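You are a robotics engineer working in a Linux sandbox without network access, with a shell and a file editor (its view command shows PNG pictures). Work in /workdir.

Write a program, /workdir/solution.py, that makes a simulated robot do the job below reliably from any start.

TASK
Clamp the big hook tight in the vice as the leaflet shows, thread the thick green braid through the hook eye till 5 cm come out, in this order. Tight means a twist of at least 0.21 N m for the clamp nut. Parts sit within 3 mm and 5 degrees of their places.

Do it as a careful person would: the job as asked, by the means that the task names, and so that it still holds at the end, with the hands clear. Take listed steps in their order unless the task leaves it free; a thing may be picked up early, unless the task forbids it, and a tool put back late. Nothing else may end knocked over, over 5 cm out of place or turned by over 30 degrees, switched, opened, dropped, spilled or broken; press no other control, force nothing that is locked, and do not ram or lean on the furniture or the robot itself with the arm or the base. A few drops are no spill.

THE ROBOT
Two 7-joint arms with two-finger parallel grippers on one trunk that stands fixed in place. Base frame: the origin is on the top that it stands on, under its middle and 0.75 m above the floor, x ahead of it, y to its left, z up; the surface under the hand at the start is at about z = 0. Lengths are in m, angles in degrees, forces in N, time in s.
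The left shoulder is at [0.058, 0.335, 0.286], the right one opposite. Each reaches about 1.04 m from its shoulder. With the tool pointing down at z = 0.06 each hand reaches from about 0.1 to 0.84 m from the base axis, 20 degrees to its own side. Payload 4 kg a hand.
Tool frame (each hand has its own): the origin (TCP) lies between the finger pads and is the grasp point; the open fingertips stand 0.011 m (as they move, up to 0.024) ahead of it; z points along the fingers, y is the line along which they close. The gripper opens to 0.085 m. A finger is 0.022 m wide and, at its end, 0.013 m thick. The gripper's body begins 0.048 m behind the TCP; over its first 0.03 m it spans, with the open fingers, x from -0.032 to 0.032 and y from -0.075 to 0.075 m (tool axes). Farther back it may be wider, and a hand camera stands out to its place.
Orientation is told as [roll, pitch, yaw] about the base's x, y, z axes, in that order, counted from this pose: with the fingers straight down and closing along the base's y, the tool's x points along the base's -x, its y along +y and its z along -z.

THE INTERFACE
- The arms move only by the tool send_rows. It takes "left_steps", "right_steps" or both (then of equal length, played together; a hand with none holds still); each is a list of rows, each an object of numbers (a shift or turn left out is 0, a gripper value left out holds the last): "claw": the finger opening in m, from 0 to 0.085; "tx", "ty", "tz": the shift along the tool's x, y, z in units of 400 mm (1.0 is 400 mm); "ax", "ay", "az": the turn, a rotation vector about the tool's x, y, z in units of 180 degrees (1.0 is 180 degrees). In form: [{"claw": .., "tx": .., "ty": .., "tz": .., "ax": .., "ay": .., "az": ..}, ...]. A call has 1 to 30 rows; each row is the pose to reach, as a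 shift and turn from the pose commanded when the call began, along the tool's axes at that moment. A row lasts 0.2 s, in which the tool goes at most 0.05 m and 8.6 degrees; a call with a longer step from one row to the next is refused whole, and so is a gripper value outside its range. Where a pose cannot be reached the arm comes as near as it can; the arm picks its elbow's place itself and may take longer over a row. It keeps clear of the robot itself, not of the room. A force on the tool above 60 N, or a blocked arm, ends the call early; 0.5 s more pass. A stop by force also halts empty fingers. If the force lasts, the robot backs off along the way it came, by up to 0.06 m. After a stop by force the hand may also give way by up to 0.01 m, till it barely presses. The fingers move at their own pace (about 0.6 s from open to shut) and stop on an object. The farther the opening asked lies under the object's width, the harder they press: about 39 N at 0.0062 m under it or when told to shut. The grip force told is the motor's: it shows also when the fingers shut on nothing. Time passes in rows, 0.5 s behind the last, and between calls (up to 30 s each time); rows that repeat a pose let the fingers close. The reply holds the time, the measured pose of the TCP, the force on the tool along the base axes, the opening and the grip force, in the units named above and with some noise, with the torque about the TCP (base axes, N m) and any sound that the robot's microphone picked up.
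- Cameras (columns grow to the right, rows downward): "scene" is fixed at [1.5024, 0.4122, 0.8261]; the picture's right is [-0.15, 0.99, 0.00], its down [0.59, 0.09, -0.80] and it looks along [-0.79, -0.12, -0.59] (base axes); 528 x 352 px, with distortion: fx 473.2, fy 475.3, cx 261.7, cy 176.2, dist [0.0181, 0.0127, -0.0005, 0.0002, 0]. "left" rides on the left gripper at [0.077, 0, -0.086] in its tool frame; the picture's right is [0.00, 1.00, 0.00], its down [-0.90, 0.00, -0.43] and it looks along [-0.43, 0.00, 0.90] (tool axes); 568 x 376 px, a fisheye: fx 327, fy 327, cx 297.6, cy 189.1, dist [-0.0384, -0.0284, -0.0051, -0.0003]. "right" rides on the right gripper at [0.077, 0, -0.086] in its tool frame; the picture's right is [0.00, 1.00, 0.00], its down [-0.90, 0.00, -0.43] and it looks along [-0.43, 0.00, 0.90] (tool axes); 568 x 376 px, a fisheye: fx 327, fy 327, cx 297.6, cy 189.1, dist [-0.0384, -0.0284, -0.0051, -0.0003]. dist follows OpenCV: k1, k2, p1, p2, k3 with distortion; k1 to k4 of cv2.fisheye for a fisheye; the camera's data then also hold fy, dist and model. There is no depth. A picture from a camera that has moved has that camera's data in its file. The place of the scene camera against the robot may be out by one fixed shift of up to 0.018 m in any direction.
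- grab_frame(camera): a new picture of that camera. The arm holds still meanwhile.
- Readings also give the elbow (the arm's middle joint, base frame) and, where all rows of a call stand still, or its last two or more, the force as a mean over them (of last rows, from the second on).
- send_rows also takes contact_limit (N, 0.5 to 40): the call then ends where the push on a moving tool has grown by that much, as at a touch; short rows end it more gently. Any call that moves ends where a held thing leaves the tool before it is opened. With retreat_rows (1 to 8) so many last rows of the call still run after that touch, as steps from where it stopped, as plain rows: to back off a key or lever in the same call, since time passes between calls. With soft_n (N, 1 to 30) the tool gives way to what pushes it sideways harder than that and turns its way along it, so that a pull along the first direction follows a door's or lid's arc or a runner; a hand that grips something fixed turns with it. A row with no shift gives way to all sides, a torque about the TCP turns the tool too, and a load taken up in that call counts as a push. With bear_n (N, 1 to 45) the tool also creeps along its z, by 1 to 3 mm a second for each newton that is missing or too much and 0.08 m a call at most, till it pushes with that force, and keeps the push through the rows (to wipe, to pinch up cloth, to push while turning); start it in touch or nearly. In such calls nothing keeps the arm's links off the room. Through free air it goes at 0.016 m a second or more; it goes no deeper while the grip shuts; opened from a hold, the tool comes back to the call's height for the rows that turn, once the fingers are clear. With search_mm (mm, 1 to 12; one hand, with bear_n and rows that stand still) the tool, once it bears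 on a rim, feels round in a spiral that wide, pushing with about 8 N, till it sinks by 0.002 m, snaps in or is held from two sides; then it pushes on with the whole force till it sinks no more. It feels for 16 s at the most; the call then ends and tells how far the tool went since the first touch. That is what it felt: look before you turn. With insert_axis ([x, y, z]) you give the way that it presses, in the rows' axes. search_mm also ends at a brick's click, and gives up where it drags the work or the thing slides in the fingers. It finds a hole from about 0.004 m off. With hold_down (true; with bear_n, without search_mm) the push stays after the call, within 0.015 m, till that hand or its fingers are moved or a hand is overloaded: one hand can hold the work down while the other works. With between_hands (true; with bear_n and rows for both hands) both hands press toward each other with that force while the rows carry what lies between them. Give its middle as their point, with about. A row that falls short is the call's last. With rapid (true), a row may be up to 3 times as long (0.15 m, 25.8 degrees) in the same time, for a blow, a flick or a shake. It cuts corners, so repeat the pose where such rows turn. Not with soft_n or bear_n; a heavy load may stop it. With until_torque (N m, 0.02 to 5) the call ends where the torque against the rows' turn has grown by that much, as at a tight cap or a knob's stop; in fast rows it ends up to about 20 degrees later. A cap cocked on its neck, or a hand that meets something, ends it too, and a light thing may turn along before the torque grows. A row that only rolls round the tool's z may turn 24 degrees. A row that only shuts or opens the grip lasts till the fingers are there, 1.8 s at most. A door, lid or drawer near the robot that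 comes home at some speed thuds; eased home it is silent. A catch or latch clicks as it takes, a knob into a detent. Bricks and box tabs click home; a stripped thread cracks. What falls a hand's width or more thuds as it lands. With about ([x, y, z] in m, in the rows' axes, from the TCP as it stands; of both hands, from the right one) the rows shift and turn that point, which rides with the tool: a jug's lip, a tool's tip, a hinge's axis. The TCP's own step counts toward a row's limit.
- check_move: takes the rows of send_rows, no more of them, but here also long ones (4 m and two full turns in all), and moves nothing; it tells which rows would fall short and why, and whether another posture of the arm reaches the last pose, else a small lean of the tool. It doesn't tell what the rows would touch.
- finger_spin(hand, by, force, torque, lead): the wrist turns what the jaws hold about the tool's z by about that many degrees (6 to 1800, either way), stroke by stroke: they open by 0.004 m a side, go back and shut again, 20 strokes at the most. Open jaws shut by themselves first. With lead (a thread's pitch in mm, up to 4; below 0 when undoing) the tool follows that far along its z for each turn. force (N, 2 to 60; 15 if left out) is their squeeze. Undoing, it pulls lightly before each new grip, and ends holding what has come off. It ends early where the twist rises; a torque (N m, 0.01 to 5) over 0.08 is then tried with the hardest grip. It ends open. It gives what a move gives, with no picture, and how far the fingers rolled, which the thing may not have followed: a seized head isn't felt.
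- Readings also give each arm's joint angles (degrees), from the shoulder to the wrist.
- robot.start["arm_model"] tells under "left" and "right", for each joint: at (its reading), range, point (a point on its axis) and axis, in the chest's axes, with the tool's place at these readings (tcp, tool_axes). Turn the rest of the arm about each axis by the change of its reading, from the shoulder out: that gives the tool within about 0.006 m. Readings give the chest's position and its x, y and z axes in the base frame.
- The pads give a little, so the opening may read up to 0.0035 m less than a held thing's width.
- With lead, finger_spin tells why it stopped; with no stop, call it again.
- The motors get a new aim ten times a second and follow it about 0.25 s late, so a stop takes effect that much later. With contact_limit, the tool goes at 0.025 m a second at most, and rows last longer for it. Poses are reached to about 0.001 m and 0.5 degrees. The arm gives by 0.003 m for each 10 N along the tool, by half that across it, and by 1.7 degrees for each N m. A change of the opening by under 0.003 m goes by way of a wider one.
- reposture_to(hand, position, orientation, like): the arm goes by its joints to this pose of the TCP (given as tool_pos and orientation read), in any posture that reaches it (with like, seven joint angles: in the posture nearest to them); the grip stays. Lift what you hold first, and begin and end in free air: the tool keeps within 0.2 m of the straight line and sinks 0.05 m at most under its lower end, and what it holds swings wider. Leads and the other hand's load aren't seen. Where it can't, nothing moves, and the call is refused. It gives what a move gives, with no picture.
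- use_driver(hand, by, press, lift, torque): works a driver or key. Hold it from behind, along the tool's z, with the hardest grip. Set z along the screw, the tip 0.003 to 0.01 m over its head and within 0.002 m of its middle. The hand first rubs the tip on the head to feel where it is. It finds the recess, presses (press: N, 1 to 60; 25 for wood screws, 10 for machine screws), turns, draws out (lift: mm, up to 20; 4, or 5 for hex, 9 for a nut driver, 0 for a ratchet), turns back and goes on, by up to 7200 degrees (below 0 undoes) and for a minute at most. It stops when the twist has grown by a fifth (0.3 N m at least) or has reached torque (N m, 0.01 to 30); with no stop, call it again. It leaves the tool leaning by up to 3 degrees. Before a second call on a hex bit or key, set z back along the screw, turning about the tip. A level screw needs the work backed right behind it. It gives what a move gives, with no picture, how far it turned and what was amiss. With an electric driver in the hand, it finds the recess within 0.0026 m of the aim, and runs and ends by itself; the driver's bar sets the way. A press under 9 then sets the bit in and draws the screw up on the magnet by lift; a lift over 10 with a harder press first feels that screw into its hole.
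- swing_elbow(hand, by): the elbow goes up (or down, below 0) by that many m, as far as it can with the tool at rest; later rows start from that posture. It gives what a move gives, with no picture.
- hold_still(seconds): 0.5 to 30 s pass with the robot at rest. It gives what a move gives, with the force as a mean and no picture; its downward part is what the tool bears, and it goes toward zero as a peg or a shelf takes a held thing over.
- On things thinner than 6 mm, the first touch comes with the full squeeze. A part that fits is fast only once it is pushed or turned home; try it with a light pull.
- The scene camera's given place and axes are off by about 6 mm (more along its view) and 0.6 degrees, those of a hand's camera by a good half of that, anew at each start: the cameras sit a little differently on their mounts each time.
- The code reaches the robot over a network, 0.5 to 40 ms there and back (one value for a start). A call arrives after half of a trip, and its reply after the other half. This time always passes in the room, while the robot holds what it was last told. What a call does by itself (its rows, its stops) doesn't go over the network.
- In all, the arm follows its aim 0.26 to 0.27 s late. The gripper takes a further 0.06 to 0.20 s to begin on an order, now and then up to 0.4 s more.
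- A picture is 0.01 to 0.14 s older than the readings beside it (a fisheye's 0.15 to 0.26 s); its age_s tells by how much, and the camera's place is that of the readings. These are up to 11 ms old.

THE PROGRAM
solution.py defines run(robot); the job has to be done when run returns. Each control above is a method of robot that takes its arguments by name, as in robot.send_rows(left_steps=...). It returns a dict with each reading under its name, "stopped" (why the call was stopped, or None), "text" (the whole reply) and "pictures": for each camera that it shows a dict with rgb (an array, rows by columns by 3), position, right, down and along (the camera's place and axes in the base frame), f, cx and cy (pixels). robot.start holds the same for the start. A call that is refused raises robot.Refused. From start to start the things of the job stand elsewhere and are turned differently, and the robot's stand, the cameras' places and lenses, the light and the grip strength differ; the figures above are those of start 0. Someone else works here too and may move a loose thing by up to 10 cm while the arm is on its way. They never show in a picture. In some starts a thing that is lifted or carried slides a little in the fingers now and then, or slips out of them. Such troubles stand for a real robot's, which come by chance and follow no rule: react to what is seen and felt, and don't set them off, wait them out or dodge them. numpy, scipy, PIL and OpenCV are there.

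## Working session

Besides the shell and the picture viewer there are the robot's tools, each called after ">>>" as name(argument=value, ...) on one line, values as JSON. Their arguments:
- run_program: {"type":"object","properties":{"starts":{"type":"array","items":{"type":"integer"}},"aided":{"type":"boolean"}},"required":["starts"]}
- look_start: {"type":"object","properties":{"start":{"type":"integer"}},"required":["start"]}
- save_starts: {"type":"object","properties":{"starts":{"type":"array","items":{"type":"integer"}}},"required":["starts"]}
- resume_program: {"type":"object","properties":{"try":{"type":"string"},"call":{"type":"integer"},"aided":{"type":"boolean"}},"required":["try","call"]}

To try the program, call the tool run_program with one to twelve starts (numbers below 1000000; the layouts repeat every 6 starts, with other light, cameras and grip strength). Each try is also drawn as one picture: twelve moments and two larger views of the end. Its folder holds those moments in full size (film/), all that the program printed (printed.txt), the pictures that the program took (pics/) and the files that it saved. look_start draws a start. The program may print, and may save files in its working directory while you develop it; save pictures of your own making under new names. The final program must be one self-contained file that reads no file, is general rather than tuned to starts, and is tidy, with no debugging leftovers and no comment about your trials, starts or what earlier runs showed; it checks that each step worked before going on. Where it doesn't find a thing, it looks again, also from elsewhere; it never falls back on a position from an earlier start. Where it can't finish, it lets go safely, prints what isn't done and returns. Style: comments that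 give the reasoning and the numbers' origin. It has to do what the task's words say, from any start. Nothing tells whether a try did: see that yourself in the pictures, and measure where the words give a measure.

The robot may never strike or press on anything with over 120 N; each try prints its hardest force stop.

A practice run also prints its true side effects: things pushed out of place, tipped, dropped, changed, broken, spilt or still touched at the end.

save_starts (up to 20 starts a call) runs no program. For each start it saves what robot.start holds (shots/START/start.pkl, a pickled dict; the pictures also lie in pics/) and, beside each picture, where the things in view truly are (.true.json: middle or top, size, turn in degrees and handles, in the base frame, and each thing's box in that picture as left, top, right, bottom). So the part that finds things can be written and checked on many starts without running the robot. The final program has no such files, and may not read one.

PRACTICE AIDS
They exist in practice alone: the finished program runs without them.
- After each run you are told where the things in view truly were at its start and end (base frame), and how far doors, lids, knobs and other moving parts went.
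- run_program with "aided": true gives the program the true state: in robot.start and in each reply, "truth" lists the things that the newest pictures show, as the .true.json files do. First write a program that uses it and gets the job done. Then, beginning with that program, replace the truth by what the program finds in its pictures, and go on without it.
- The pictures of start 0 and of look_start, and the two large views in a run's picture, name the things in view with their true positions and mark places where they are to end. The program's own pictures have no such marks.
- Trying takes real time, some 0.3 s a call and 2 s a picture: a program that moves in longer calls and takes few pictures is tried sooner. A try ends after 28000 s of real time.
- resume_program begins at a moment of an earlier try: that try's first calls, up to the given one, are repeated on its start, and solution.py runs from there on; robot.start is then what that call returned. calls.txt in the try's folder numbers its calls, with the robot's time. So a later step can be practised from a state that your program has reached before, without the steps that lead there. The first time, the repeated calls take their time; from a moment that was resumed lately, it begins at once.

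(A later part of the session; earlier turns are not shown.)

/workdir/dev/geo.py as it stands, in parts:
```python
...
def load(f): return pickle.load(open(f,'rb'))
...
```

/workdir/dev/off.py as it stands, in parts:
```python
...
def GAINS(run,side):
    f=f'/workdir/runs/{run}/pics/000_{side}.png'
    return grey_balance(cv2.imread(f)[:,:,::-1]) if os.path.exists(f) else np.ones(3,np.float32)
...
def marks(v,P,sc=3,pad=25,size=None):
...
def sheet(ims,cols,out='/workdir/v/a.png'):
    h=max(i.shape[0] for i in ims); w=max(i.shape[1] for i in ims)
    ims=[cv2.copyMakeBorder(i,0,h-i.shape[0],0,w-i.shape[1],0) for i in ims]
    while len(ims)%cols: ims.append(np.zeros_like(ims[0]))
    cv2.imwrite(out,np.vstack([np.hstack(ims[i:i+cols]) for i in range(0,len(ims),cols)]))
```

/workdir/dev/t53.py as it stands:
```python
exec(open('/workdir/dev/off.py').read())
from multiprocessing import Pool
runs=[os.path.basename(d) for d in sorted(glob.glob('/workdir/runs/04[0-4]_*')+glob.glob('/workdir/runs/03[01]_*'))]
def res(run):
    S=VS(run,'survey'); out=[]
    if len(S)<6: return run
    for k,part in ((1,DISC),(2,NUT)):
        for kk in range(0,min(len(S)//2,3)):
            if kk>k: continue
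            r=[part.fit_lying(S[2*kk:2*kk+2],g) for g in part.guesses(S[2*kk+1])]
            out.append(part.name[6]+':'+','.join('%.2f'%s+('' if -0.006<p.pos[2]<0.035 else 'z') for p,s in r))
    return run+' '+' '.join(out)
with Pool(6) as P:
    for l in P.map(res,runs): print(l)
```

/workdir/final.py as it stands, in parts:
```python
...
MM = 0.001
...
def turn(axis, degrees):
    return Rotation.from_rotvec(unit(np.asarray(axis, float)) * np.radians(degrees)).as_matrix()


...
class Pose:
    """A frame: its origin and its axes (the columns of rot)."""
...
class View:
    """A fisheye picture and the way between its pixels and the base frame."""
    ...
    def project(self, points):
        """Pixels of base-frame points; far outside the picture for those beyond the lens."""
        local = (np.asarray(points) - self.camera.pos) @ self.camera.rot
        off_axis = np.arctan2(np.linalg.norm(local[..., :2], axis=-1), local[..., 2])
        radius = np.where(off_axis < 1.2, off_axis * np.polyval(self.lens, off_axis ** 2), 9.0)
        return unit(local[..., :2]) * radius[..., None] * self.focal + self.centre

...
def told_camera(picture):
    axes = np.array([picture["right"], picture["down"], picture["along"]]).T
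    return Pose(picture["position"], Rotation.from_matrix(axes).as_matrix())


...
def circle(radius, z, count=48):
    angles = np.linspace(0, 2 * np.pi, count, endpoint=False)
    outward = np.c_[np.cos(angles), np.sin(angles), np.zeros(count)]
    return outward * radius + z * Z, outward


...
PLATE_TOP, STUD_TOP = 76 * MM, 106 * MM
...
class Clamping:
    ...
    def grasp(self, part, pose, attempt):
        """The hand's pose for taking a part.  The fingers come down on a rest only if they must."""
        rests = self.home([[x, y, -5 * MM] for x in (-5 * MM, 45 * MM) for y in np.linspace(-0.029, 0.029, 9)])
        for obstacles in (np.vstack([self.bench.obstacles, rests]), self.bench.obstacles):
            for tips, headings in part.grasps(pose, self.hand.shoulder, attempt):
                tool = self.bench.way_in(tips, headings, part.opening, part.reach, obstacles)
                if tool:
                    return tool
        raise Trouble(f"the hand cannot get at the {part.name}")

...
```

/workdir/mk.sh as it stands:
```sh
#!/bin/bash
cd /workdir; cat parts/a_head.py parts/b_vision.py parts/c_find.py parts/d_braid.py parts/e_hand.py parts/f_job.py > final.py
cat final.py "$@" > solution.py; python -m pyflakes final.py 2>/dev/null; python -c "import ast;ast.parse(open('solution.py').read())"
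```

```bash
cd /workdir; python - <<'E'
p='parts/f_job.py'; s=open(p).read()
def rep(a,b):
    global s
    assert s.count(a)==1,a
    s=s.replace(a,b)
rep('''        """The hand's pose for taking a part.  The fingers come down on a rest only if they must."""
        rests = self.home([[x, y, -5 * MM] for x in (-5 * MM, 45 * MM) for y in np.linspace(-0.029, 0.029, 9)])
        for obstacles in (np.vstack([self.bench.obstacles, rests]), self.bench.obstacles):
''','''        """The hand's pose for taking a part.  The fingers come down over a rest or the stud only if they must."""
        rests = self.home([[x, y, -5 * MM] for x in (-5 * MM, 45 * MM) for y in np.linspace(-0.029, 0.029, 9)])
        stud = self.bench.vice(circle(4 * MM, STUD_TOP, 8)[0])
        for obstacles in (np.vstack([self.bench.obstacles, rests, stud]), self.bench.obstacles):
''')
open(p,'w').write(s)
E
./mk.sh dev/hooks.py dev/base.py dev/drop.py dev/x10.py; awk 'length>120' final.py; timeout 500 python dev/t53.py 2>&1 | tail -8
```

```text
044_start122 d:0.91 d:0.91 n:1.00 n:1.00 n:0.99,0.20z
044_start123 d:0.88 d:0.87 n:1.00 n:1.00 n:1.00
044_start124 d:0.85 d:0.83 n:0.99 n:1.00 n:1.00
044_start125 d:0.94 d:0.94 n:1.00 n:1.00 n:1.00
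044_start126 d:0.91 d:0.89 n:1.00 n:1.00 n:1.00
044_start127 d:0.90 d:0.95 n:0.99 n:0.98 n:0.98,0.20z
044_start328 d:0.80 d:0.88 n:1.00 n:0.98 n:0.99
044_start341 d:0.91 d:0.89 n:0.98 n:0.98 n:0.98
```

>>> run_program(starts=[135,138], aided=true)

```text
start 135: the program ran to its end; ended at 280 s after 197 calls; force stops 0; side effects: none; picture: runs/053_start135/film.png
truly, at the start (base frame, m): big hook middle [0.659, 0.254, 0.023], turned 44.0 degrees; clamp disc middle [0.742, 0.334, 0.015], turned 44.0 degrees; clamp nut middle [0.792, 0.383, 0.019], turned 44.0 degrees; thick green braid middle [0.627, 0.364, 0.012]; hook eye top [0.704, 0.272, 0.023], turned 44.0 degrees; rubber stamp middle [0.431, 0.629, 0.039], turned 135.0 degrees; lid middle [0.279, 0.633, 0.059], turned 45.0 degrees; kitchen scale middle [0.417, 0.445, 0.009], turned 45.0 degrees; kitchen scale tare button middle [0.517, 0.423, 0.019], slid to -0.0 (shut 0.0, open 0.002); batch card middle [0.527, 0.647, 0.0], turned 45.0 degrees; vice leaflet middle [0.222, 0.18, 0.133], turned 40.0 degrees; batch card middle [0.601, 0.566, 0.0], turned 49.0 degrees; ink pad middle [0.453, 0.742, 0.008], turned 45.0 degrees; tying vice middle [0.495, 0.177, 0.053], turned 45.0 degrees; ink pad lid middle [0.401, 0.794, 0.016], turned to 180.0 degrees (shut 0.0, open 180.0); hook box lid middle [0.124, 0.51, 0.029], turned to -0.0 degrees (shut 0.0, open 160.0)
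truly, at the end (base frame, m): big hook middle [0.493, 0.174, 0.078], turned 45.0 degrees; clamp disc middle [0.471, 0.151, 0.086], turned -179.0 degrees; clamp nut middle [0.792, 0.383, 0.019], turned 44.0 degrees; thick green braid middle [0.627, 0.364, 0.012]; hook eye top [0.538, 0.192, 0.078], turned 45.0 degrees; kitchen scale tare button middle [0.517, 0.423, 0.019], slid to -0.0 (shut 0.0, open 0.002); vice parts board middle [0.675, 0.346, 0.011], turned 44.0 degrees; batch card middle [0.601, 0.566, 0.0], turned 49.0 degrees; kitchen scale middle [0.417, 0.445, 0.009], turned 45.0 degrees; tying vice middle [0.495, 0.177, 0.053], turned 45.0 degrees; rubber stamp middle [0.431, 0.629, 0.039], turned 135.0 degrees; batch card middle [0.527, 0.647, 0.0], turned 45.0 degrees
truly, parts that move: kitchen scale tare button slides from 0 (shut) to 2 (open) mm: -0 at the start, -0 to -0 on the way, -0 at the end; ink pad lid turns from 0 (shut) to 180 (open) degrees: 180 at the start, 180 to 180 on the way, 180 at the end; hook box lid turns from 0 (shut) to 160 (open) degrees: -0 at the start, -0 to -0 on the way, -0 at the end
big hook | ([205, -62, 23], 0) MOUNTED
clamp disc | ([321, -65, 15], 0) drop [ 32.   3. 143.] The clamp disc slipped out of the fingers.
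| ([35, 7, 87], 14)The clamp disc slipped out of the fingers.
| ([119, 17, 19], 171) MOUNTED

start 138: the program ran to its end; ended at 189 s after 131 calls; force stops 0; side effects: none; picture: runs/053_start138/film.png
truly, at the start (base frame, m): big hook middle [0.658, 0.28, 0.023], turned 40.0 degrees; clamp disc middle [0.746, 0.354, 0.015], turned 40.0 degrees; clamp nut middle [0.8, 0.399, 0.019], turned 40.0 degrees; thick green braid middle [0.634, 0.391, 0.012]; hook eye top [0.705, 0.294, 0.023], turned 40.0 degrees; vice leaflet middle [0.24, 0.184, 0.133], turned 45.0 degrees; tying vice middle [0.495, 0.177, 0.053], turned 45.0 degrees; rubber stamp middle [0.431, 0.629, 0.039], turned 135.0 degrees; lid middle [0.279, 0.633, 0.059], turned 45.0 degrees; kitchen scale middle [0.417, 0.445, 0.009], turned 45.0 degrees; kitchen scale tare button middle [0.517, 0.424, 0.019], slid to -0.0 (shut 0.0, open 0.002); batch card middle [0.527, 0.647, 0.0], turned 45.0 degrees; batch card middle [0.601, 0.566, 0.0], turned 49.0 degrees; rig tub middle [0.279, 0.633, 0.03], turned 45.0 degrees; ink pad middle [0.453, 0.742, 0.008], turned 45.0 degrees; ink pad lid middle [0.4, 0.795, 0.016], turned to 180.0 degrees (shut 0.0, open 180.0)
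truly, at the end (base frame, m): big hook middle [0.492, 0.174, 0.078], turned 45.0 degrees; clamp disc middle [0.471, 0.153, 0.086], turned 79.0 degrees; clamp nut middle [0.798, 0.399, 0.019], turned 40.0 degrees; thick green braid middle [0.632, 0.392, 0.012]; hook eye top [0.537, 0.192, 0.078], turned 45.0 degrees; kitchen scale tare button middle [0.517, 0.424, 0.019], slid to -0.0 (shut 0.0, open 0.002); vice parts board middle [0.679, 0.371, 0.011], turned 40.0 degrees; batch card middle [0.601, 0.566, 0.0], turned 49.0 degrees; kitchen scale middle [0.417, 0.445, 0.009], turned 45.0 degrees; tying vice middle [0.495, 0.177, 0.053], turned 45.0 degrees; rubber stamp middle [0.431, 0.629, 0.039], turned 135.0 degrees; batch card middle [0.527, 0.647, 0.0], turned 45.0 degrees
truly, parts that move: kitchen scale tare button slides from 0 (shut) to 2 (open) mm: -0 at the start, -0 to -0 on the way, -0 at the end; ink pad lid turns from 0 (shut) to 180 (open) degrees: 180 at the start, 180 to 180 on the way, 180 at the end
big hook | ([223, -42, 23], 0) MOUNTED
clamp disc | ([338, -52, 15], 0)The clamp disc slipped out of the fingers.
| ([338, -50, 15], 0) MOUNTED
```

```bash
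cd /workdir; cp -r parts parts_054; ./mk.sh; cmp final.py solution.py; wc -l solution.py; awk 'length>120' solution.py; md5sum solution.py
```

```text
1569 solution.py
854001965fb558e058eccb0b44c549bf  solution.py
```

>>> run_program(starts=[140,141,142,143,144,145,146,147,148,149,150,151])

```text
start 140: the program ran to its end; ended at 581 s after 287 calls; force stops 0; side effects: none; picture: runs/054_start140/film.png
truly, at the start (base frame, m): big hook middle [0.674, 0.281, 0.023], turned 45.0 degrees; clamp disc middle [0.755, 0.362, 0.015], turned 45.0 degrees; clamp nut middle [0.805, 0.412, 0.019], turned 45.0 degrees; thick green braid middle [0.64, 0.39, 0.012]; hook eye top [0.719, 0.299, 0.023], turned 45.0 degrees; kitchen scale middle [0.417, 0.445, 0.009], turned 45.0 degrees; kitchen scale tare button middle [0.517, 0.423, 0.019], slid to -0.0 (shut 0.0, open 0.002); lid middle [0.279, 0.633, 0.059], turned 45.0 degrees; rubber stamp middle [0.431, 0.629, 0.039], turned 135.0 degrees; vice leaflet middle [0.241, 0.162, 0.133], turned 46.0 degrees; rig tub middle [0.279, 0.633, 0.03], turned 45.0 degrees; tying vice middle [0.495, 0.177, 0.053], turned 45.0 degrees; batch card middle [0.527, 0.647, 0.0], turned 45.0 degrees; batch card middle [0.601, 0.566, 0.0], turned 49.0 degrees; hook box lid middle [0.124, 0.51, 0.029], turned to -0.0 degrees (shut 0.0, open 160.0); ink pad middle [0.453, 0.742, 0.008], turned 45.0 degrees
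truly, at the end (base frame, m): big hook middle [0.492, 0.174, 0.078], turned 45.0 degrees; clamp disc middle [0.47, 0.153, 0.086], turned 39.0 degrees; clamp nut middle [0.47, 0.152, 0.102], turned -13.0 degrees; thick green braid middle [0.57, 0.282, 0.024]; hook eye top [0.537, 0.193, 0.078], turned 45.0 degrees; kitchen scale tare button middle [0.517, 0.423, 0.019], slid to -0.0 (shut 0.0, open 0.002); vice parts board middle [0.688, 0.373, 0.011], turned 45.0 degrees; batch card middle [0.601, 0.566, 0.0], turned 49.0 degrees; kitchen scale middle [0.417, 0.445, 0.009], turned 45.0 degrees; tying vice middle [0.495, 0.177, 0.053], turned 45.0 degrees; rubber stamp middle [0.431, 0.629, 0.039], turned 135.0 degrees; batch card middle [0.527, 0.647, 0.0], turned 45.0 degrees
truly, parts that move: kitchen scale tare button slides from 0 (shut) to 2 (open) mm: -0 at the start, -0 to -0 on the way, -0 at the end; hook box lid turns from 0 (shut) to 160 (open) degrees: -0 at the start, -0 to -0 on the way, -0 at the end; ink pad lid turns from 0 (shut) to 180 (open) degrees: 180 at the start, 180 to 180 on the way, 180 at the end
The hook is clamped tight and the braid hangs through its eye.

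start 141: the program ran to its end; ended at 564 s after 274 calls; force stops 0; side effects: none; picture: runs/054_start141/film.png
truly, at the start (base frame, m): big hook middle [0.659, 0.254, 0.023], turned 44.0 degrees; clamp disc middle [0.742, 0.334, 0.015], turned 44.0 degrees; clamp nut middle [0.792, 0.383, 0.019], turned 44.0 degrees; thick green braid middle [0.627, 0.364, 0.012]; hook eye top [0.704, 0.272, 0.023], turned 44.0 degrees; rubber stamp middle [0.431, 0.629, 0.039], turned 135.0 degrees; lid middle [0.279, 0.633, 0.059], turned 45.0 degrees; batch card middle [0.527, 0.647, 0.0], turned 45.0 degrees; rig tub middle [0.279, 0.633, 0.03], turned 45.0 degrees; kitchen scale middle [0.417, 0.445, 0.009], turned 45.0 degrees; ink pad middle [0.453, 0.742, 0.008], turned 45.0 degrees; kitchen scale tare button middle [0.517, 0.423, 0.019], slid to -0.0 (shut 0.0, open 0.002); batch card middle [0.601, 0.566, 0.0], turned 49.0 degrees; vice leaflet middle [0.222, 0.18, 0.133], turned 40.0 degrees; ink pad lid middle [0.401, 0.794, 0.016], turned to 180.0 degrees (shut 0.0, open 180.0); tying vice middle [0.495, 0.177, 0.053], turned 45.0 degrees
truly, at the end (base frame, m): big hook middle [0.493, 0.174, 0.078], turned 44.0 degrees; clamp disc middle [0.47, 0.151, 0.086], turned 44.0 degrees; clamp nut middle [0.47, 0.152, 0.102], turned -19.0 degrees; thick green braid middle [0.567, 0.272, 0.023]; hook eye top [0.538, 0.192, 0.078], turned 44.0 degrees; kitchen scale tare button middle [0.517, 0.423, 0.019], slid to -0.0 (shut 0.0, open 0.002); vice parts board middle [0.674, 0.345, 0.011], turned 44.0 degrees; batch card middle [0.601, 0.566, 0.0], turned 49.0 degrees; kitchen scale middle [0.417, 0.445, 0.009], turned 45.0 degrees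; tying vice middle [0.495, 0.177, 0.053], turned 45.0 degrees; rubber stamp middle [0.431, 0.629, 0.039], turned 135.0 degrees; batch card middle [0.527, 0.647, 0.0], turned 45.0 degrees
truly, parts that move: kitchen scale tare button slides from 0 (shut) to 2 (open) mm: -0 at the start, -0 to -0 on the way, -0 at the end; ink pad lid turns from 0 (shut) to 180 (open) degrees: 180 at the start, 180 to 180 on the way, 180 at the end; hook box lid turns from 0 (shut) to 160 (open) degrees: -0 at the start, -0 to -0 on the way, -0 at the end
The hook is clamped tight and the braid hangs through its eye.

start 142: the program ran to its end; ended at 561 s after 271 calls; force stops 0; side effects: none; picture: runs/054_start142/film.png
truly, at the start (base frame, m): big hook middle [0.657, 0.269, 0.023], turned 41.0 degrees; clamp disc middle [0.745, 0.344, 0.015], turned 41.0 degrees; clamp nut middle [0.798, 0.39, 0.019], turned 41.0 degrees; thick green braid middle [0.632, 0.38, 0.012]; hook eye top [0.704, 0.284, 0.023], turned 41.0 degrees; kitchen scale tare button middle [0.517, 0.423, 0.019], slid to -0.0 (shut 0.0, open 0.002); kitchen scale middle [0.417, 0.445, 0.009], turned 45.0 degrees; vice leaflet middle [0.246, 0.169, 0.133], turned 48.0 degrees; rubber stamp middle [0.431, 0.629, 0.039], turned 135.0 degrees; batch card middle [0.601, 0.566, 0.0], turned 49.0 degrees; lid middle [0.279, 0.633, 0.059], turned 45.0 degrees; tying vice middle [0.495, 0.177, 0.053], turned 45.0 degrees; batch card middle [0.527, 0.647, 0.0], turned 45.0 degrees; vice parts board middle [0.678, 0.36, 0.011], turned 41.0 degrees; rig tub middle [0.279, 0.633, 0.03], turned 45.0 degrees; ink pad middle [0.453, 0.742, 0.008], turned 45.0 degrees
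truly, at the end (base frame, m): big hook middle [0.492, 0.174, 0.078], turned 44.0 degrees; clamp disc middle [0.471, 0.151, 0.086], turned 39.0 degrees; clamp nut middle [0.47, 0.152, 0.102], turned -19.0 degrees; thick green braid middle [0.567, 0.276, 0.023]; hook eye top [0.538, 0.191, 0.078], turned 44.0 degrees; kitchen scale tare button middle [0.517, 0.423, 0.019], slid to -0.0 (shut 0.0, open 0.002); vice parts board middle [0.678, 0.36, 0.011], turned 41.0 degrees; batch card middle [0.601, 0.566, 0.0], turned 49.0 degrees; kitchen scale middle [0.417, 0.445, 0.009], turned 45.0 degrees; tying vice middle [0.495, 0.177, 0.053], turned 45.0 degrees; rubber stamp middle [0.431, 0.629, 0.039], turned 135.0 degrees; batch card middle [0.527, 0.647, 0.0], turned 45.0 degrees
truly, parts that move: kitchen scale tare button slides from 0 (shut) to 2 (open) mm: -0 at the start, -0 to -0 on the way, -0 at the end; ink pad lid turns from 0 (shut) to 180 (open) degrees: 180 at the start, 180 to 180 on the way, 180 at the end
The hook is clamped tight and the braid hangs through its eye.

start 143: the program ran to its end; ended at 576 s after 285 calls; force stops 0; side effects: none; picture: runs/054_start143/film.png
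truly, at the start (base frame, m): big hook middle [0.677, 0.264, 0.023], turned 43.0 degrees; clamp disc middle [0.761, 0.344, 0.015], turned 43.0 degrees; clamp nut middle [0.812, 0.392, 0.019], turned 43.0 degrees; thick green braid middle [0.646, 0.374, 0.012]; hook eye top [0.723, 0.281, 0.023], turned 43.0 degrees; rubber stamp middle [0.431, 0.629, 0.039], turned 135.0 degrees; batch card middle [0.527, 0.647, 0.0], turned 45.0 degrees; lid middle [0.279, 0.633, 0.059], turned 45.0 degrees; batch card middle [0.601, 0.566, 0.0], turned 49.0 degrees; kitchen scale middle [0.417, 0.445, 0.009], turned 45.0 degrees; kitchen scale tare button middle [0.517, 0.423, 0.019], slid to -0.0 (shut 0.0, open 0.002); ink pad middle [0.453, 0.742, 0.008], turned 45.0 degrees; vice leaflet middle [0.23, 0.176, 0.133], turned 48.0 degrees; rig tub middle [0.279, 0.633, 0.03], turned 45.0 degrees; ink pad lid middle [0.401, 0.794, 0.016], turned to 180.0 degrees (shut 0.0, open 180.0); tying vice middle [0.495, 0.177, 0.053], turned 45.0 degrees
truly, at the end (base frame, m): big hook middle [0.492, 0.174, 0.078], turned 44.0 degrees; clamp disc middle [0.471, 0.152, 0.086], turned 42.0 degrees; clamp nut middle [0.47, 0.152, 0.102], turned -27.0 degrees; thick green braid middle [0.575, 0.276, 0.023]; hook eye top [0.538, 0.192, 0.078], turned 44.0 degrees; kitchen scale tare button middle [0.517, 0.423, 0.019], slid to -0.0 (shut 0.0, open 0.002); vice parts board middle [0.694, 0.356, 0.011], turned 43.0 degrees; batch card middle [0.601, 0.566, 0.0], turned 49.0 degrees; kitchen scale middle [0.417, 0.445, 0.009], turned 45.0 degrees; tying vice middle [0.495, 0.177, 0.053], turned 45.0 degrees; rubber stamp middle [0.431, 0.629, 0.039], turned 135.0 degrees; batch card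 middle [0.527, 0.647, 0.0], turned 45.0 degrees
truly, parts that move: kitchen scale tare button slides from 0 (shut) to 2 (open) mm: -0 at the start, -0 to -0 on the way, -0 at the end; ink pad lid turns from 0 (shut) to 180 (open) degrees: 180 at the start, 180 to 180 on the way, 180 at the end; hook box lid turns from 0 (shut) to 160 (open) degrees: -0 at the start, -0 to -0 on the way, -0 at the end
The hook is clamped tight and the braid hangs through its eye.

start 144: the program ran to its end; ended at 566 s after 276 calls; force stops 0; side effects: none; picture: runs/054_start144/film.png
truly, at the start (base frame, m): big hook middle [0.658, 0.28, 0.023], turned 40.0 degrees; clamp disc middle [0.746, 0.354, 0.015], turned 40.0 degrees; clamp nut middle [0.8, 0.399, 0.019], turned 40.0 degrees; thick green braid middle [0.634, 0.391, 0.012]; hook eye top [0.705, 0.294, 0.023], turned 40.0 degrees; vice leaflet middle [0.24, 0.184, 0.133], turned 45.0 degrees; lid middle [0.279, 0.633, 0.059], turned 45.0 degrees; rubber stamp middle [0.431, 0.629, 0.039], turned 135.0 degrees; tying vice middle [0.495, 0.177, 0.053], turned 45.0 degrees; rig tub middle [0.279, 0.633, 0.03], turned 45.0 degrees; kitchen scale middle [0.417, 0.445, 0.009], turned 45.0 degrees; kitchen scale tare button middle [0.517, 0.424, 0.019], slid to -0.0 (shut 0.0, open 0.002); batch card middle [0.527, 0.647, 0.0], turned 45.0 degrees; ink pad middle [0.453, 0.742, 0.008], turned 45.0 degrees; batch card middle [0.601, 0.566, 0.0], turned 49.0 degrees; ink pad lid middle [0.4, 0.795, 0.016], turned to 180.0 degrees (shut 0.0, open 180.0)
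truly, at the end (base frame, m): big hook middle [0.492, 0.174, 0.078], turned 45.0 degrees; clamp disc middle [0.471, 0.152, 0.086], turned 38.0 degrees; clamp nut middle [0.47, 0.152, 0.102], turned -19.0 degrees; thick green braid middle [0.569, 0.28, 0.023]; hook eye top [0.537, 0.193, 0.078], turned 45.0 degrees; kitchen scale tare button middle [0.517, 0.424, 0.019], slid to -0.0 (shut 0.0, open 0.002); vice parts board middle [0.68, 0.37, 0.011], turned 40.0 degrees; batch card middle [0.601, 0.566, 0.0], turned 49.0 degrees; kitchen scale middle [0.417, 0.445, 0.009], turned 45.0 degrees; tying vice middle [0.495, 0.177, 0.053], turned 45.0 degrees; rubber stamp middle [0.431, 0.629, 0.039], turned 135.0 degrees; batch card middle [0.527, 0.647, 0.0], turned 45.0 degrees
truly, parts that move: kitchen scale tare button slides from 0 (shut) to 2 (open) mm: -0 at the start, -0 to -0 on the way, -0 at the end; ink pad lid turns from 0 (shut) to 180 (open) degrees: 180 at the start, 180 to 180 on the way, 180 at the end; hook box lid turns from 0 (shut) to 160 (open) degrees: -0 at the start, -0 to -0 on the way, -0 at the end
The hook is clamped tight and the braid hangs through its eye.

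start 145: the program ran to its end; ended at 559 s after 278 calls; force stops 0; side effects: none; picture: runs/054_start145/film.png
truly, at the start (base frame, m): big hook middle [0.67, 0.288, 0.023], turned 44.0 degrees; clamp disc middle [0.752, 0.368, 0.015], turned 44.0 degrees; clamp nut middle [0.803, 0.417, 0.019], turned 44.0 degrees; thick green braid middle [0.637, 0.397, 0.012]; hook eye top [0.715, 0.305, 0.023], turned 44.0 degrees; vice leaflet middle [0.227, 0.182, 0.133], turned 38.0 degrees; kitchen scale middle [0.417, 0.445, 0.009], turned 45.0 degrees; tying vice middle [0.495, 0.177, 0.053], turned 45.0 degrees; kitchen scale tare button middle [0.517, 0.423, 0.019], slid to -0.0 (shut 0.0, open 0.002); lid middle [0.279, 0.633, 0.059], turned 45.0 degrees; rubber stamp middle [0.431, 0.629, 0.039], turned 135.0 degrees; rig tub middle [0.279, 0.633, 0.03], turned 45.0 degrees; hook box lid middle [0.124, 0.51, 0.029], turned to -0.0 degrees (shut 0.0, open 160.0); batch card middle [0.601, 0.566, 0.0], turned 49.0 degrees; batch card middle [0.527, 0.647, 0.0], turned 45.0 degrees; hook box middle [0.124, 0.51, 0.013], turned 69.0 degrees
truly, at the end (base frame, m): big hook middle [0.492, 0.174, 0.078], turned 45.0 degrees; clamp disc middle [0.47, 0.152, 0.086], turned 37.0 degrees; clamp nut middle [0.47, 0.152, 0.102], turned -24.0 degrees; thick green braid middle [0.567, 0.279, 0.023]; hook eye top [0.537, 0.192, 0.078], turned 45.0 degrees; kitchen scale tare button middle [0.517, 0.423, 0.019], slid to -0.0 (shut 0.0, open 0.002); vice parts board middle [0.685, 0.38, 0.011], turned 44.0 degrees; batch card middle [0.601, 0.566, 0.0], turned 49.0 degrees; kitchen scale middle [0.417, 0.445, 0.009], turned 45.0 degrees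; tying vice middle [0.495, 0.177, 0.053], turned 45.0 degrees; rubber stamp middle [0.431, 0.629, 0.039], turned 135.0 degrees; batch card middle [0.527, 0.647, 0.0], turned 45.0 degrees
truly, parts that move: kitchen scale tare button slides from 0 (shut) to 2 (open) mm: -0 at the start, -0 to -0 on the way, -0 at the end; hook box lid turns from 0 (shut) to 160 (open) degrees: -0 at the start, -0 to -0 on the way, -0 at the end; ink pad lid turns from 0 (shut) to 180 (open) degrees: 180 at the start, 180 to 180 on the way, 180 at the end
The hook is clamped tight and the braid hangs through its eye.

start 146: the program ran to its end; ended at 575 s after 286 calls; force stops 0; side effects: none; picture: runs/054_start146/film.png
truly, at the start (base frame, m): big hook middle [0.674, 0.281, 0.023], turned 45.0 degrees; clamp disc middle [0.755, 0.362, 0.015], turned 45.0 degrees; clamp nut middle [0.805, 0.412, 0.019], turned 45.0 degrees; thick green braid middle [0.64, 0.39, 0.012]; hook eye top [0.719, 0.299, 0.023], turned 45.0 degrees; vice leaflet middle [0.241, 0.162, 0.133], turned 46.0 degrees; tying vice middle [0.495, 0.177, 0.053], turned 45.0 degrees; kitchen scale middle [0.417, 0.445, 0.009], turned 45.0 degrees; lid middle [0.279, 0.633, 0.059], turned 45.0 degrees; kitchen scale tare button middle [0.517, 0.423, 0.019], slid to -0.0 (shut 0.0, open 0.002); rubber stamp middle [0.431, 0.629, 0.039], turned 135.0 degrees; rig tub middle [0.279, 0.633, 0.03], turned 45.0 degrees; batch card middle [0.527, 0.647, 0.0], turned 45.0 degrees; batch card middle [0.601, 0.566, 0.0], turned 49.0 degrees; hook box lid middle [0.124, 0.51, 0.029], turned to -0.0 degrees (shut 0.0, open 160.0); ink pad middle [0.453, 0.742, 0.008], turned 45.0 degrees
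truly, at the end (base frame, m): big hook middle [0.492, 0.174, 0.078], turned 45.0 degrees; clamp disc middle [0.47, 0.151, 0.086], turned 42.0 degrees; clamp nut middle [0.47, 0.152, 0.102], turned -16.0 degrees; thick green braid middle [0.57, 0.276, 0.024]; hook eye top [0.537, 0.193, 0.078], turned 45.0 degrees; kitchen scale tare button middle [0.517, 0.423, 0.019], slid to -0.0 (shut 0.0, open 0.002); vice parts board middle [0.688, 0.373, 0.011], turned 45.0 degrees; batch card middle [0.601, 0.566, 0.0], turned 49.0 degrees; kitchen scale middle [0.417, 0.445, 0.009], turned 45.0 degrees; tying vice middle [0.495, 0.177, 0.053], turned 45.0 degrees; rubber stamp middle [0.431, 0.629, 0.039], turned 135.0 degrees; batch card middle [0.527, 0.647, 0.0], turned 45.0 degrees
truly, parts that move: kitchen scale tare button slides from 0 (shut) to 2 (open) mm: -0 at the start, -0 to -0 on the way, -0 at the end; hook box lid turns from 0 (shut) to 160 (open) degrees: -0 at the start, -0 to -0 on the way, -0 at the end; ink pad lid turns from 0 (shut) to 180 (open) degrees: 180 at the start, 180 to 180 on the way, 180 at the end
The hook is clamped tight and the braid hangs through its eye.

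start 147: the program ran to its end; ended at 567 s after 277 calls; force stops 0; side effects: none; picture: runs/054_start147/film.png
truly, at the start (base frame, m): big hook middle [0.659, 0.254, 0.023], turned 44.0 degrees; clamp disc middle [0.742, 0.334, 0.015], turned 44.0 degrees; clamp nut middle [0.792, 0.383, 0.019], turned 44.0 degrees; thick green braid middle [0.627, 0.364, 0.012]; hook eye top [0.704, 0.272, 0.023], turned 44.0 degrees; vice leaflet middle [0.222, 0.18, 0.133], turned 40.0 degrees; tying vice middle [0.495, 0.177, 0.053], turned 45.0 degrees; kitchen scale middle [0.417, 0.445, 0.009], turned 45.0 degrees; kitchen scale tare button middle [0.517, 0.423, 0.019], slid to -0.0 (shut 0.0, open 0.002); rubber stamp middle [0.431, 0.629, 0.039], turned 135.0 degrees; lid middle [0.279, 0.633, 0.059], turned 45.0 degrees; rig tub middle [0.279, 0.633, 0.03], turned 45.0 degrees; batch card middle [0.601, 0.566, 0.0], turned 49.0 degrees; batch card middle [0.527, 0.647, 0.0], turned 45.0 degrees; vice parts board middle [0.675, 0.346, 0.011], turned 44.0 degrees; ink pad middle [0.453, 0.742, 0.008], turned 45.0 degrees
truly, at the end (base frame, m): big hook middle [0.493, 0.175, 0.078], turned 46.0 degrees; clamp disc middle [0.47, 0.151, 0.086], turned 44.0 degrees; clamp nut middle [0.47, 0.152, 0.102], turned -27.0 degrees; thick green braid middle [0.566, 0.274, 0.023]; hook eye top [0.538, 0.194, 0.078], turned 46.0 degrees; kitchen scale tare button middle [0.517, 0.423, 0.019], slid to -0.0 (shut 0.0, open 0.002); vice parts board middle [0.675, 0.346, 0.011], turned 44.0 degrees; batch card middle [0.601, 0.566, 0.0], turned 49.0 degrees; kitchen scale middle [0.417, 0.445, 0.009], turned 45.0 degrees; tying vice middle [0.495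, 0.177, 0.053], turned 45.0 degrees; batch card middle [0.527, 0.647, 0.0], turned 45.0 degrees; rubber stamp middle [0.431, 0.629, 0.039], turned 135.0 degrees
truly, parts that move: kitchen scale tare button slides from 0 (shut) to 2 (open) mm: -0 at the start, -0 to -0 on the way, -0 at the end; ink pad lid turns from 0 (shut) to 180 (open) degrees: 180 at the start, 180 to 180 on the way, 180 at the end
The hook is clamped tight and the braid hangs through its eye.

start 148: the program ran to its end; ended at 564 s after 284 calls; force stops 0; side effects: none; picture: runs/054_start148/film.png
truly, at the start (base frame, m): big hook middle [0.657, 0.269, 0.023], turned 41.0 degrees; clamp disc middle [0.745, 0.344, 0.015], turned 41.0 degrees; clamp nut middle [0.798, 0.39, 0.019], turned 41.0 degrees; thick green braid middle [0.632, 0.38, 0.012]; hook eye top [0.704, 0.284, 0.023], turned 41.0 degrees; vice leaflet middle [0.246, 0.169, 0.133], turned 48.0 degrees; rubber stamp middle [0.431, 0.629, 0.039], turned 135.0 degrees; lid middle [0.279, 0.633, 0.059], turned 45.0 degrees; tying vice middle [0.495, 0.177, 0.053], turned 45.0 degrees; rig tub middle [0.279, 0.633, 0.03], turned 45.0 degrees; batch card middle [0.527, 0.647, 0.0], turned 45.0 degrees; kitchen scale middle [0.417, 0.445, 0.009], turned 45.0 degrees; ink pad middle [0.453, 0.742, 0.008], turned 45.0 degrees; kitchen scale tare button middle [0.517, 0.423, 0.019], slid to -0.0 (shut 0.0, open 0.002); batch card middle [0.601, 0.566, 0.0], turned 49.0 degrees; ink pad lid middle [0.401, 0.794, 0.016], turned to 180.0 degrees (shut 0.0, open 180.0)
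truly, at the end (base frame, m): big hook middle [0.493, 0.174, 0.078], turned 45.0 degrees; clamp disc middle [0.471, 0.151, 0.086], turned 40.0 degrees; clamp nut middle [0.47, 0.152, 0.102], turned -22.0 degrees; thick green braid middle [0.567, 0.279, 0.024]; hook eye top [0.538, 0.193, 0.078], turned 45.0 degrees; kitchen scale tare button middle [0.517, 0.423, 0.019], slid to -0.0 (shut 0.0, open 0.002); vice parts board middle [0.678, 0.36, 0.011], turned 41.0 degrees; batch card middle [0.601, 0.566, 0.0], turned 49.0 degrees; kitchen scale middle [0.417, 0.445, 0.009], turned 45.0 degrees; tying vice middle [0.495, 0.177, 0.053], turned 45.0 degrees; rubber stamp middle [0.431, 0.629, 0.039], turned 135.0 degrees; batch card middle [0.527, 0.647, 0.0], turned 45.0 degrees
truly, parts that move: kitchen scale tare button slides from 0 (shut) to 2 (open) mm: -0 at the start, -0 to -0 on the way, -0 at the end; ink pad lid turns from 0 (shut) to 180 (open) degrees: 180 at the start, 180 to 180 on the way, 180 at the end; hook box lid turns from 0 (shut) to 160 (open) degrees: -0 at the start, -0 to -0 on the way, -0 at the end
The hook is clamped tight and the braid hangs through its eye.

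start 149: the program ran to its end; ended at 564 s after 274 calls; force stops 0; side effects: none; picture: runs/054_start149/film.png
truly, at the start (base frame, m): big hook middle [0.677, 0.264, 0.023], turned 43.0 degrees; clamp disc middle [0.761, 0.344, 0.015], turned 43.0 degrees; clamp nut middle [0.812, 0.392, 0.019], turned 43.0 degrees; thick green braid middle [0.646, 0.374, 0.012]; hook eye top [0.723, 0.281, 0.023], turned 43.0 degrees; vice leaflet middle [0.23, 0.176, 0.133], turned 48.0 degrees; kitchen scale middle [0.417, 0.445, 0.009], turned 45.0 degrees; tying vice middle [0.495, 0.177, 0.053], turned 45.0 degrees; lid middle [0.279, 0.633, 0.059], turned 45.0 degrees; kitchen scale tare button middle [0.517, 0.423, 0.019], slid to -0.0 (shut 0.0, open 0.002); rubber stamp middle [0.431, 0.629, 0.039], turned 135.0 degrees; rig tub middle [0.279, 0.633, 0.03], turned 45.0 degrees; hook box lid middle [0.124, 0.51, 0.029], turned to -0.0 degrees (shut 0.0, open 160.0); hook box middle [0.124, 0.51, 0.013], turned 69.0 degrees; batch card middle [0.527, 0.647, 0.0], turned 45.0 degrees; batch card middle [0.601, 0.566, 0.0], turned 49.0 degrees
truly, at the end (base frame, m): big hook middle [0.493, 0.174, 0.078], turned 44.0 degrees; clamp disc middle [0.469, 0.152, 0.086], turned 42.0 degrees; clamp nut middle [0.47, 0.152, 0.102], turned -20.0 degrees; thick green braid middle [0.574, 0.273, 0.023]; hook eye top [0.538, 0.192, 0.078], turned 44.0 degrees; kitchen scale tare button middle [0.517, 0.423, 0.019], slid to -0.0 (shut 0.0, open 0.002); vice parts board middle [0.694, 0.356, 0.011], turned 43.0 degrees; batch card middle [0.601, 0.566, 0.0], turned 49.0 degrees; kitchen scale middle [0.417, 0.445, 0.009], turned 45.0 degrees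; tying vice middle [0.495, 0.177, 0.053], turned 45.0 degrees; rubber stamp middle [0.431, 0.629, 0.039], turned 135.0 degrees; batch card middle [0.527, 0.647, 0.0], turned 45.0 degrees
truly, parts that move: kitchen scale tare button slides from 0 (shut) to 2 (open) mm: -0 at the start, -0 to -0 on the way, -0 at the end; hook box lid turns from 0 (shut) to 160 (open) degrees: -0 at the start, -0 to -0 on the way, -0 at the end; ink pad lid turns from 0 (shut) to 180 (open) degrees: 180 at the start, 180 to 180 on the way, 180 at the end
The hook is clamped tight and the braid hangs through its eye.

start 150: the program ran to its end; ended at 600 s after 309 calls; force stops 0; side effects: none; picture: runs/054_start150/film.png
truly, at the start (base frame, m): big hook middle [0.658, 0.279, 0.023], turned 40.0 degrees; clamp disc middle [0.746, 0.354, 0.015], turned 40.0 degrees; clamp nut middle [0.8, 0.399, 0.019], turned 40.0 degrees; thick green braid middle [0.634, 0.391, 0.012]; hook eye top [0.705, 0.294, 0.023], turned 40.0 degrees; rubber stamp middle [0.431, 0.629, 0.039], turned 135.0 degrees; lid middle [0.279, 0.633, 0.059], turned 45.0 degrees; batch card middle [0.527, 0.647, 0.0], turned 45.0 degrees; vice leaflet middle [0.24, 0.184, 0.133], turned 45.0 degrees; ink pad middle [0.453, 0.742, 0.008], turned 45.0 degrees; rig tub middle [0.279, 0.633, 0.03], turned 45.0 degrees; kitchen scale middle [0.417, 0.445, 0.009], turned 45.0 degrees; batch card middle [0.601, 0.566, 0.0], turned 49.0 degrees; kitchen scale tare button middle [0.517, 0.423, 0.019], slid to -0.0 (shut 0.0, open 0.002); ink pad lid middle [0.401, 0.794, 0.016], turned to 180.0 degrees (shut 0.0, open 180.0); tying vice middle [0.495, 0.177, 0.053], turned 45.0 degrees
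truly, at the end (base frame, m): big hook middle [0.493, 0.174, 0.078], turned 44.0 degrees; clamp disc middle [0.47, 0.152, 0.086], turned 33.0 degrees; clamp nut middle [0.47, 0.152, 0.102], turned -12.0 degrees; thick green braid middle [0.571, 0.278, 0.023]; hook eye top [0.538, 0.191, 0.078], turned 44.0 degrees; kitchen scale tare button middle [0.517, 0.423, 0.019], slid to -0.0 (shut 0.0, open 0.002); vice parts board middle [0.68, 0.37, 0.011], turned 40.0 degrees; batch card middle [0.601, 0.566, 0.0], turned 49.0 degrees; kitchen scale middle [0.417, 0.445, 0.009], turned 45.0 degrees; tying vice middle [0.495, 0.177, 0.053], turned 45.0 degrees; rubber stamp middle [0.431, 0.629, 0.039], turned 135.0 degrees; batch card middle [0.527, 0.647, 0.0], turned 45.0 degrees
truly, parts that move: kitchen scale tare button slides from 0 (shut) to 2 (open) mm: -0 at the start, -0 to -0 on the way, -0 at the end; ink pad lid turns from 0 (shut) to 180 (open) degrees: 180 at the start, 180 to 180 on the way, 180 at the end; hook box lid turns from 0 (shut) to 160 (open) degrees: -0 at the start, -0 to -0 on the way, -0 at the end
The hook is clamped tight and the braid hangs through its eye.

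start 151: the program ran to its end; ended at 649 s after 348 calls; force stops 0; side effects: none; picture: runs/054_start151/film.png
truly, at the start (base frame, m): big hook middle [0.67, 0.288, 0.023], turned 44.0 degrees; clamp disc middle [0.752, 0.368, 0.015], turned 44.0 degrees; clamp nut middle [0.803, 0.417, 0.019], turned 44.0 degrees; thick green braid middle [0.637, 0.397, 0.012]; hook eye top [0.715, 0.305, 0.023], turned 44.0 degrees; kitchen scale middle [0.417, 0.445, 0.009], turned 45.0 degrees; kitchen scale tare button middle [0.517, 0.423, 0.019], slid to -0.0 (shut 0.0, open 0.002); vice leaflet middle [0.227, 0.182, 0.133], turned 38.0 degrees; tying vice middle [0.495, 0.177, 0.053], turned 45.0 degrees; rubber stamp middle [0.431, 0.629, 0.039], turned 135.0 degrees; lid middle [0.279, 0.633, 0.059], turned 45.0 degrees; rig tub middle [0.279, 0.633, 0.03], turned 45.0 degrees; batch card middle [0.601, 0.566, 0.0], turned 49.0 degrees; batch card middle [0.527, 0.647, 0.0], turned 45.0 degrees; vice parts board middle [0.685, 0.38, 0.011], turned 44.0 degrees; hook box lid middle [0.124, 0.51, 0.029], turned to -0.0 degrees (shut 0.0, open 160.0)
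truly, at the end (base frame, m): big hook middle [0.493, 0.174, 0.078], turned 44.0 degrees; clamp disc middle [0.47, 0.151, 0.086], turned 84.0 degrees; clamp nut middle [0.47, 0.152, 0.102], turned -11.0 degrees; thick green braid middle [0.568, 0.28, 0.023]; hook eye top [0.538, 0.191, 0.078], turned 44.0 degrees; vice parts board middle [0.685, 0.379, 0.011], turned 44.0 degrees; batch card middle [0.601, 0.566, 0.0], turned 49.0 degrees; kitchen scale middle [0.417, 0.445, 0.009], turned 45.0 degrees; tying vice middle [0.495, 0.177, 0.053], turned 45.0 degrees; batch card middle [0.527, 0.647, 0.0], turned 45.0 degrees
truly, parts that move: kitchen scale tare button slides from 0 (shut) to 2 (open) mm: -0 at the start, -0 to -0 on the way, -0 at the end; hook box lid turns from 0 (shut) to 160 (open) degrees: -0 at the start, -0 to -0 on the way, -0 at the end; ink pad lid turns from 0 (shut) to 180 (open) degrees: 180 at the start, 180 to 180 on the way, 180 at the end
The clamp disc slipped out of the fingers.
The hook is clamped tight and the braid hangs through its eye.
```

```bash
cd /workdir; ls runs/054_start140 runs/054_start140/film; ls runs/054_start140/pics | tail -8; grep -n "az" runs/054_start140/calls.txt | tail -3 | cut -c1-300; sed -n '150,175p' runs/054_start140/calls.txt | cut -c1-200; cat runs/054_start140/pics/$(ls runs/054_start140/pics | grep json | tail -1) | head -c 700
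```

```text
runs/054_start140:
calls.txt
film
film.png
pics
printed.txt
solution.py

runs/054_start140/film:
00_0s.png
01_23s.png
02_43s.png
03_66s.png
04_104s.png
05_123s.png
06_152s.png
07_180s.png
08_226s.png
09_380s.png
10_488s.png
11_581s.png
295_left.json
295_left.png
318_left.json
318_left.png
322_left.json
322_left.png
325_left.json
325_left.png
150 212.0 s send_rows
151 214.6 s send_rows
152 216.2 s send_rows
153 220.9 s send_rows
154 222.4 s send_rows
155 223.6 s hold_still
156 223.6 s grab_frame
157 224.9 s send_rows
158 225.7 s send_rows
159 226.4 s send_rows
160 227.2 s send_rows
161 228.0 s send_rows
162 228.7 s send_rows
163 230.6 s send_rows
164 231.5 s send_rows
165 232.7 s send_rows
166 235.2 s send_rows
167 236.4 s hold_still
168 236.4 s grab_frame
169 238.8 s send_rows
170 239.9 s hold_still
171 240.0 s grab_frame
172 242.2 s send_rows
173 243.3 s hold_still
174 243.3 s grab_frame
175 246.8 s send_rows
{"position": [0.647, 0.0836, 0.1865], "right": [-0.7068, -0.7074, 0.0014], "down": [-0.4488, 0.45, 0.7721], "along": [-0.5468, 0.5451, -0.6354], "f": 327.0, "cx": 297.6, "cy": 189.1, "fy": 327.0, "dist": [-0.0384, -0.0284, -0.0051, -0.0003], "model": "fisheye", "age_s": 0.219}
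```

```bash
cd /workdir; cat > dev/end.py <<'E'
exec(open('/workdir/dev/off.py').read())
import json
run=sys.argv[1]; ims=[]
for d in sorted(glob.glob(f'/workdir/runs/{run}_start*')):
    fs=sorted(glob.glob(d+'/pics/*_left.json'),key=lambda f:int(os.path.basename(f).split('_')[0]))[-3:]
    vs=[]
    for f in fs:
        p=json.load(open(f)); p['rgb']=cv2.imread(f[:-4]+'png')[:,:,::-1]
        v=View(p,told_camera(p),Pose([0,0,0]),GAINS(os.path.basename(d),'left')); v.name=os.path.basename(d)[9:]; vs.append(v)
    eye=Pose([0.538,0.192,0.078],turn(Z,45))
    # the scale: rings at 5 cm from the eye, in the plane that the braid hangs in
    a=np.radians(np.arange(0,100,6)); arc=eye(0.05*np.c_[0*a,-np.cos(a),-np.sin(a)])
    v=vs[0]; box=eye(np.array([[0,0.03,0.02],[0,-0.09,0.02],[0,-0.09,-0.08],[0,0.03,-0.08]]))
    ims.append(marks(v,np.vstack([arc,box]),pad=12,size=400))
sheet(ims,4)
E
python dev/end.py 054
```

```text
(no output)
```

View /workdir/v/a.png

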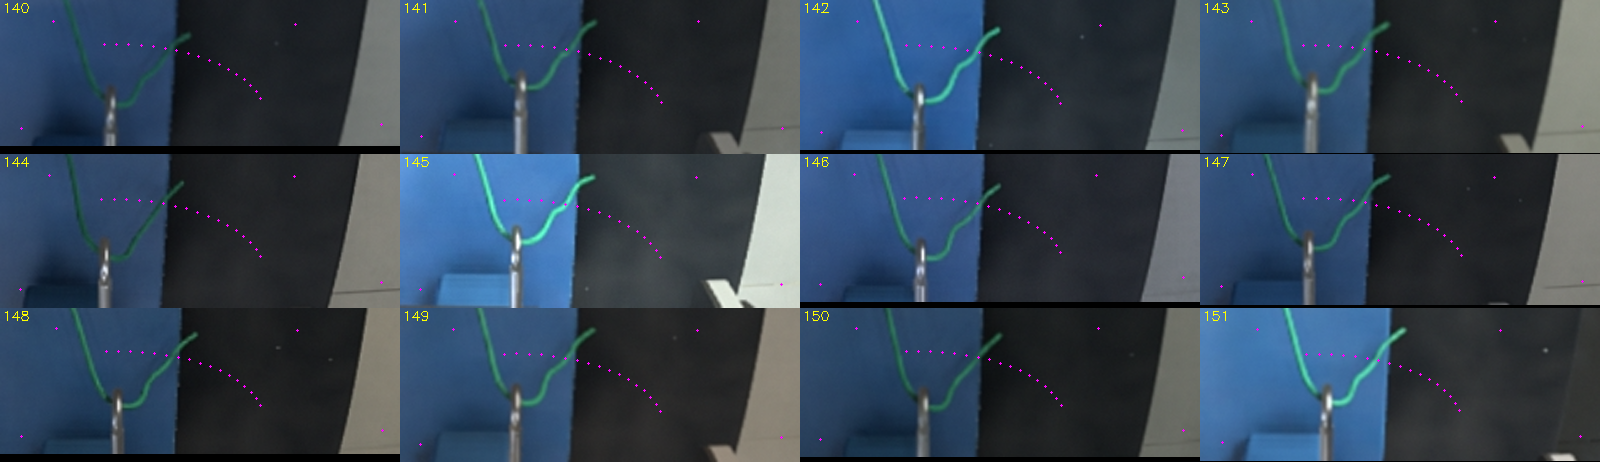

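View /workdir/runs/054_start151/film.png

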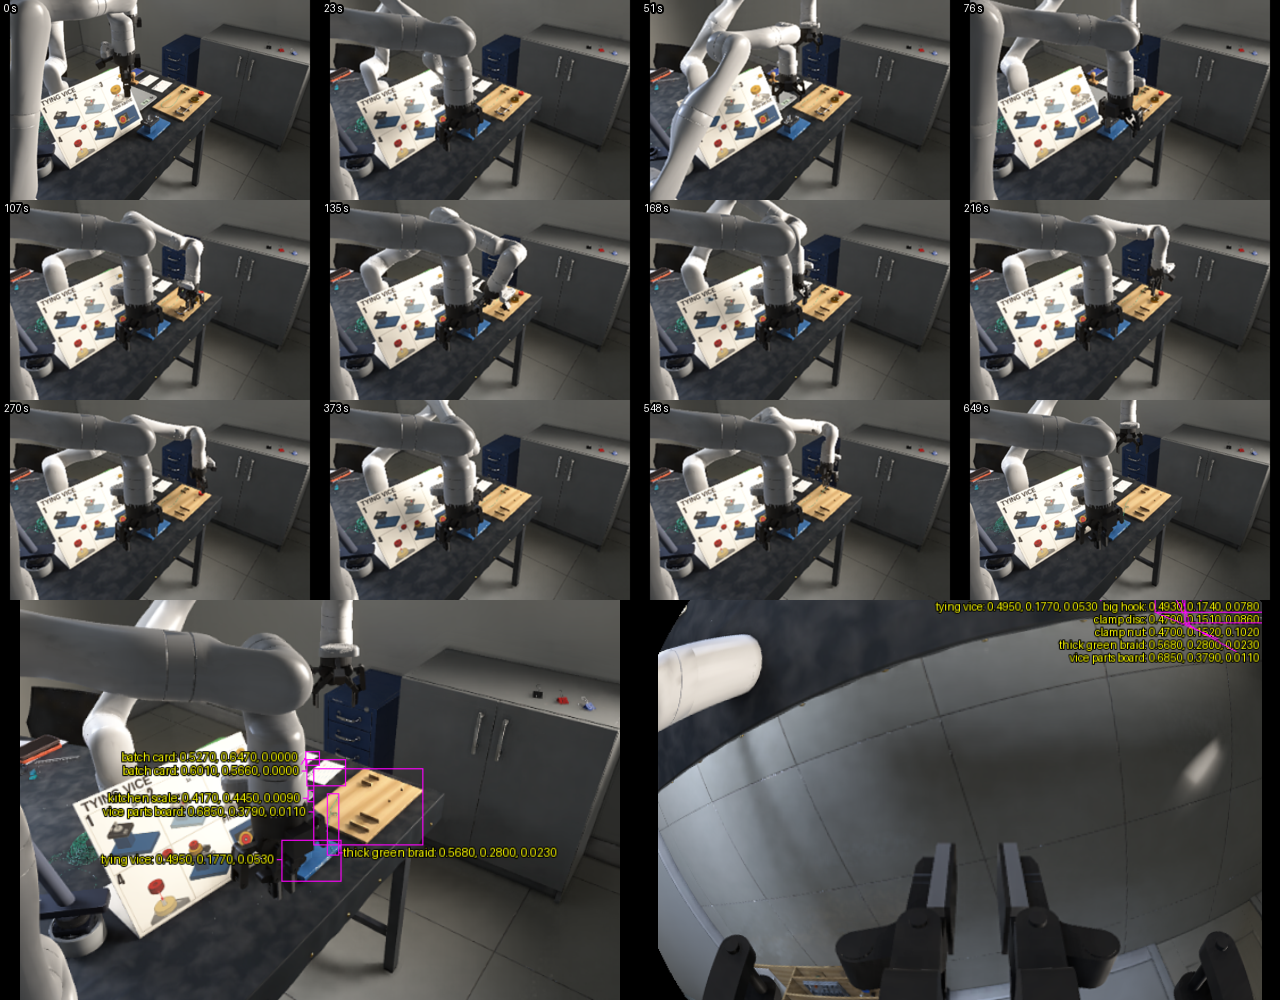

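```bash
cd /workdir; cat > dev/end2.py <<'E'
exec(open('/workdir/dev/off.py').read())
import json
run=sys.argv[1]; ims=[]
for d in sorted(glob.glob(f'/workdir/runs/{run}_start*')):
    f=sorted(glob.glob(d+'/pics/*_left.json'),key=lambda f:int(os.path.basename(f).split('_')[0]))[-1]
    p=json.load(open(f)); p['rgb']=cv2.imread(f[:-4]+'png')[:,:,::-1]
    v=View(p,told_camera(p),Pose([0,0,0]),GAINS(os.path.basename(d),'left')); v.name=os.path.basename(d)[9:]
    c=v.project(np.array([0.538,0.192,0.078])).astype(int)
    im=v.rgb[max(c[1]-36,0):c[1]+44,c[0]-50:c[0]+40,::-1].astype(np.float32); im=np.clip(im*230/np.percentile(im,99.5),0,255).astype(np.uint8)
    im=cv2.resize(im,None,fx=3,fy=3,interpolation=cv2.INTER_CUBIC); cv2.putText(im,v.name,(2,12),0,0.45,(0,255,255),1); ims.append(im)
sheet(ims,6)
E
python dev/end2.py 054
```

```text
(no output)
```

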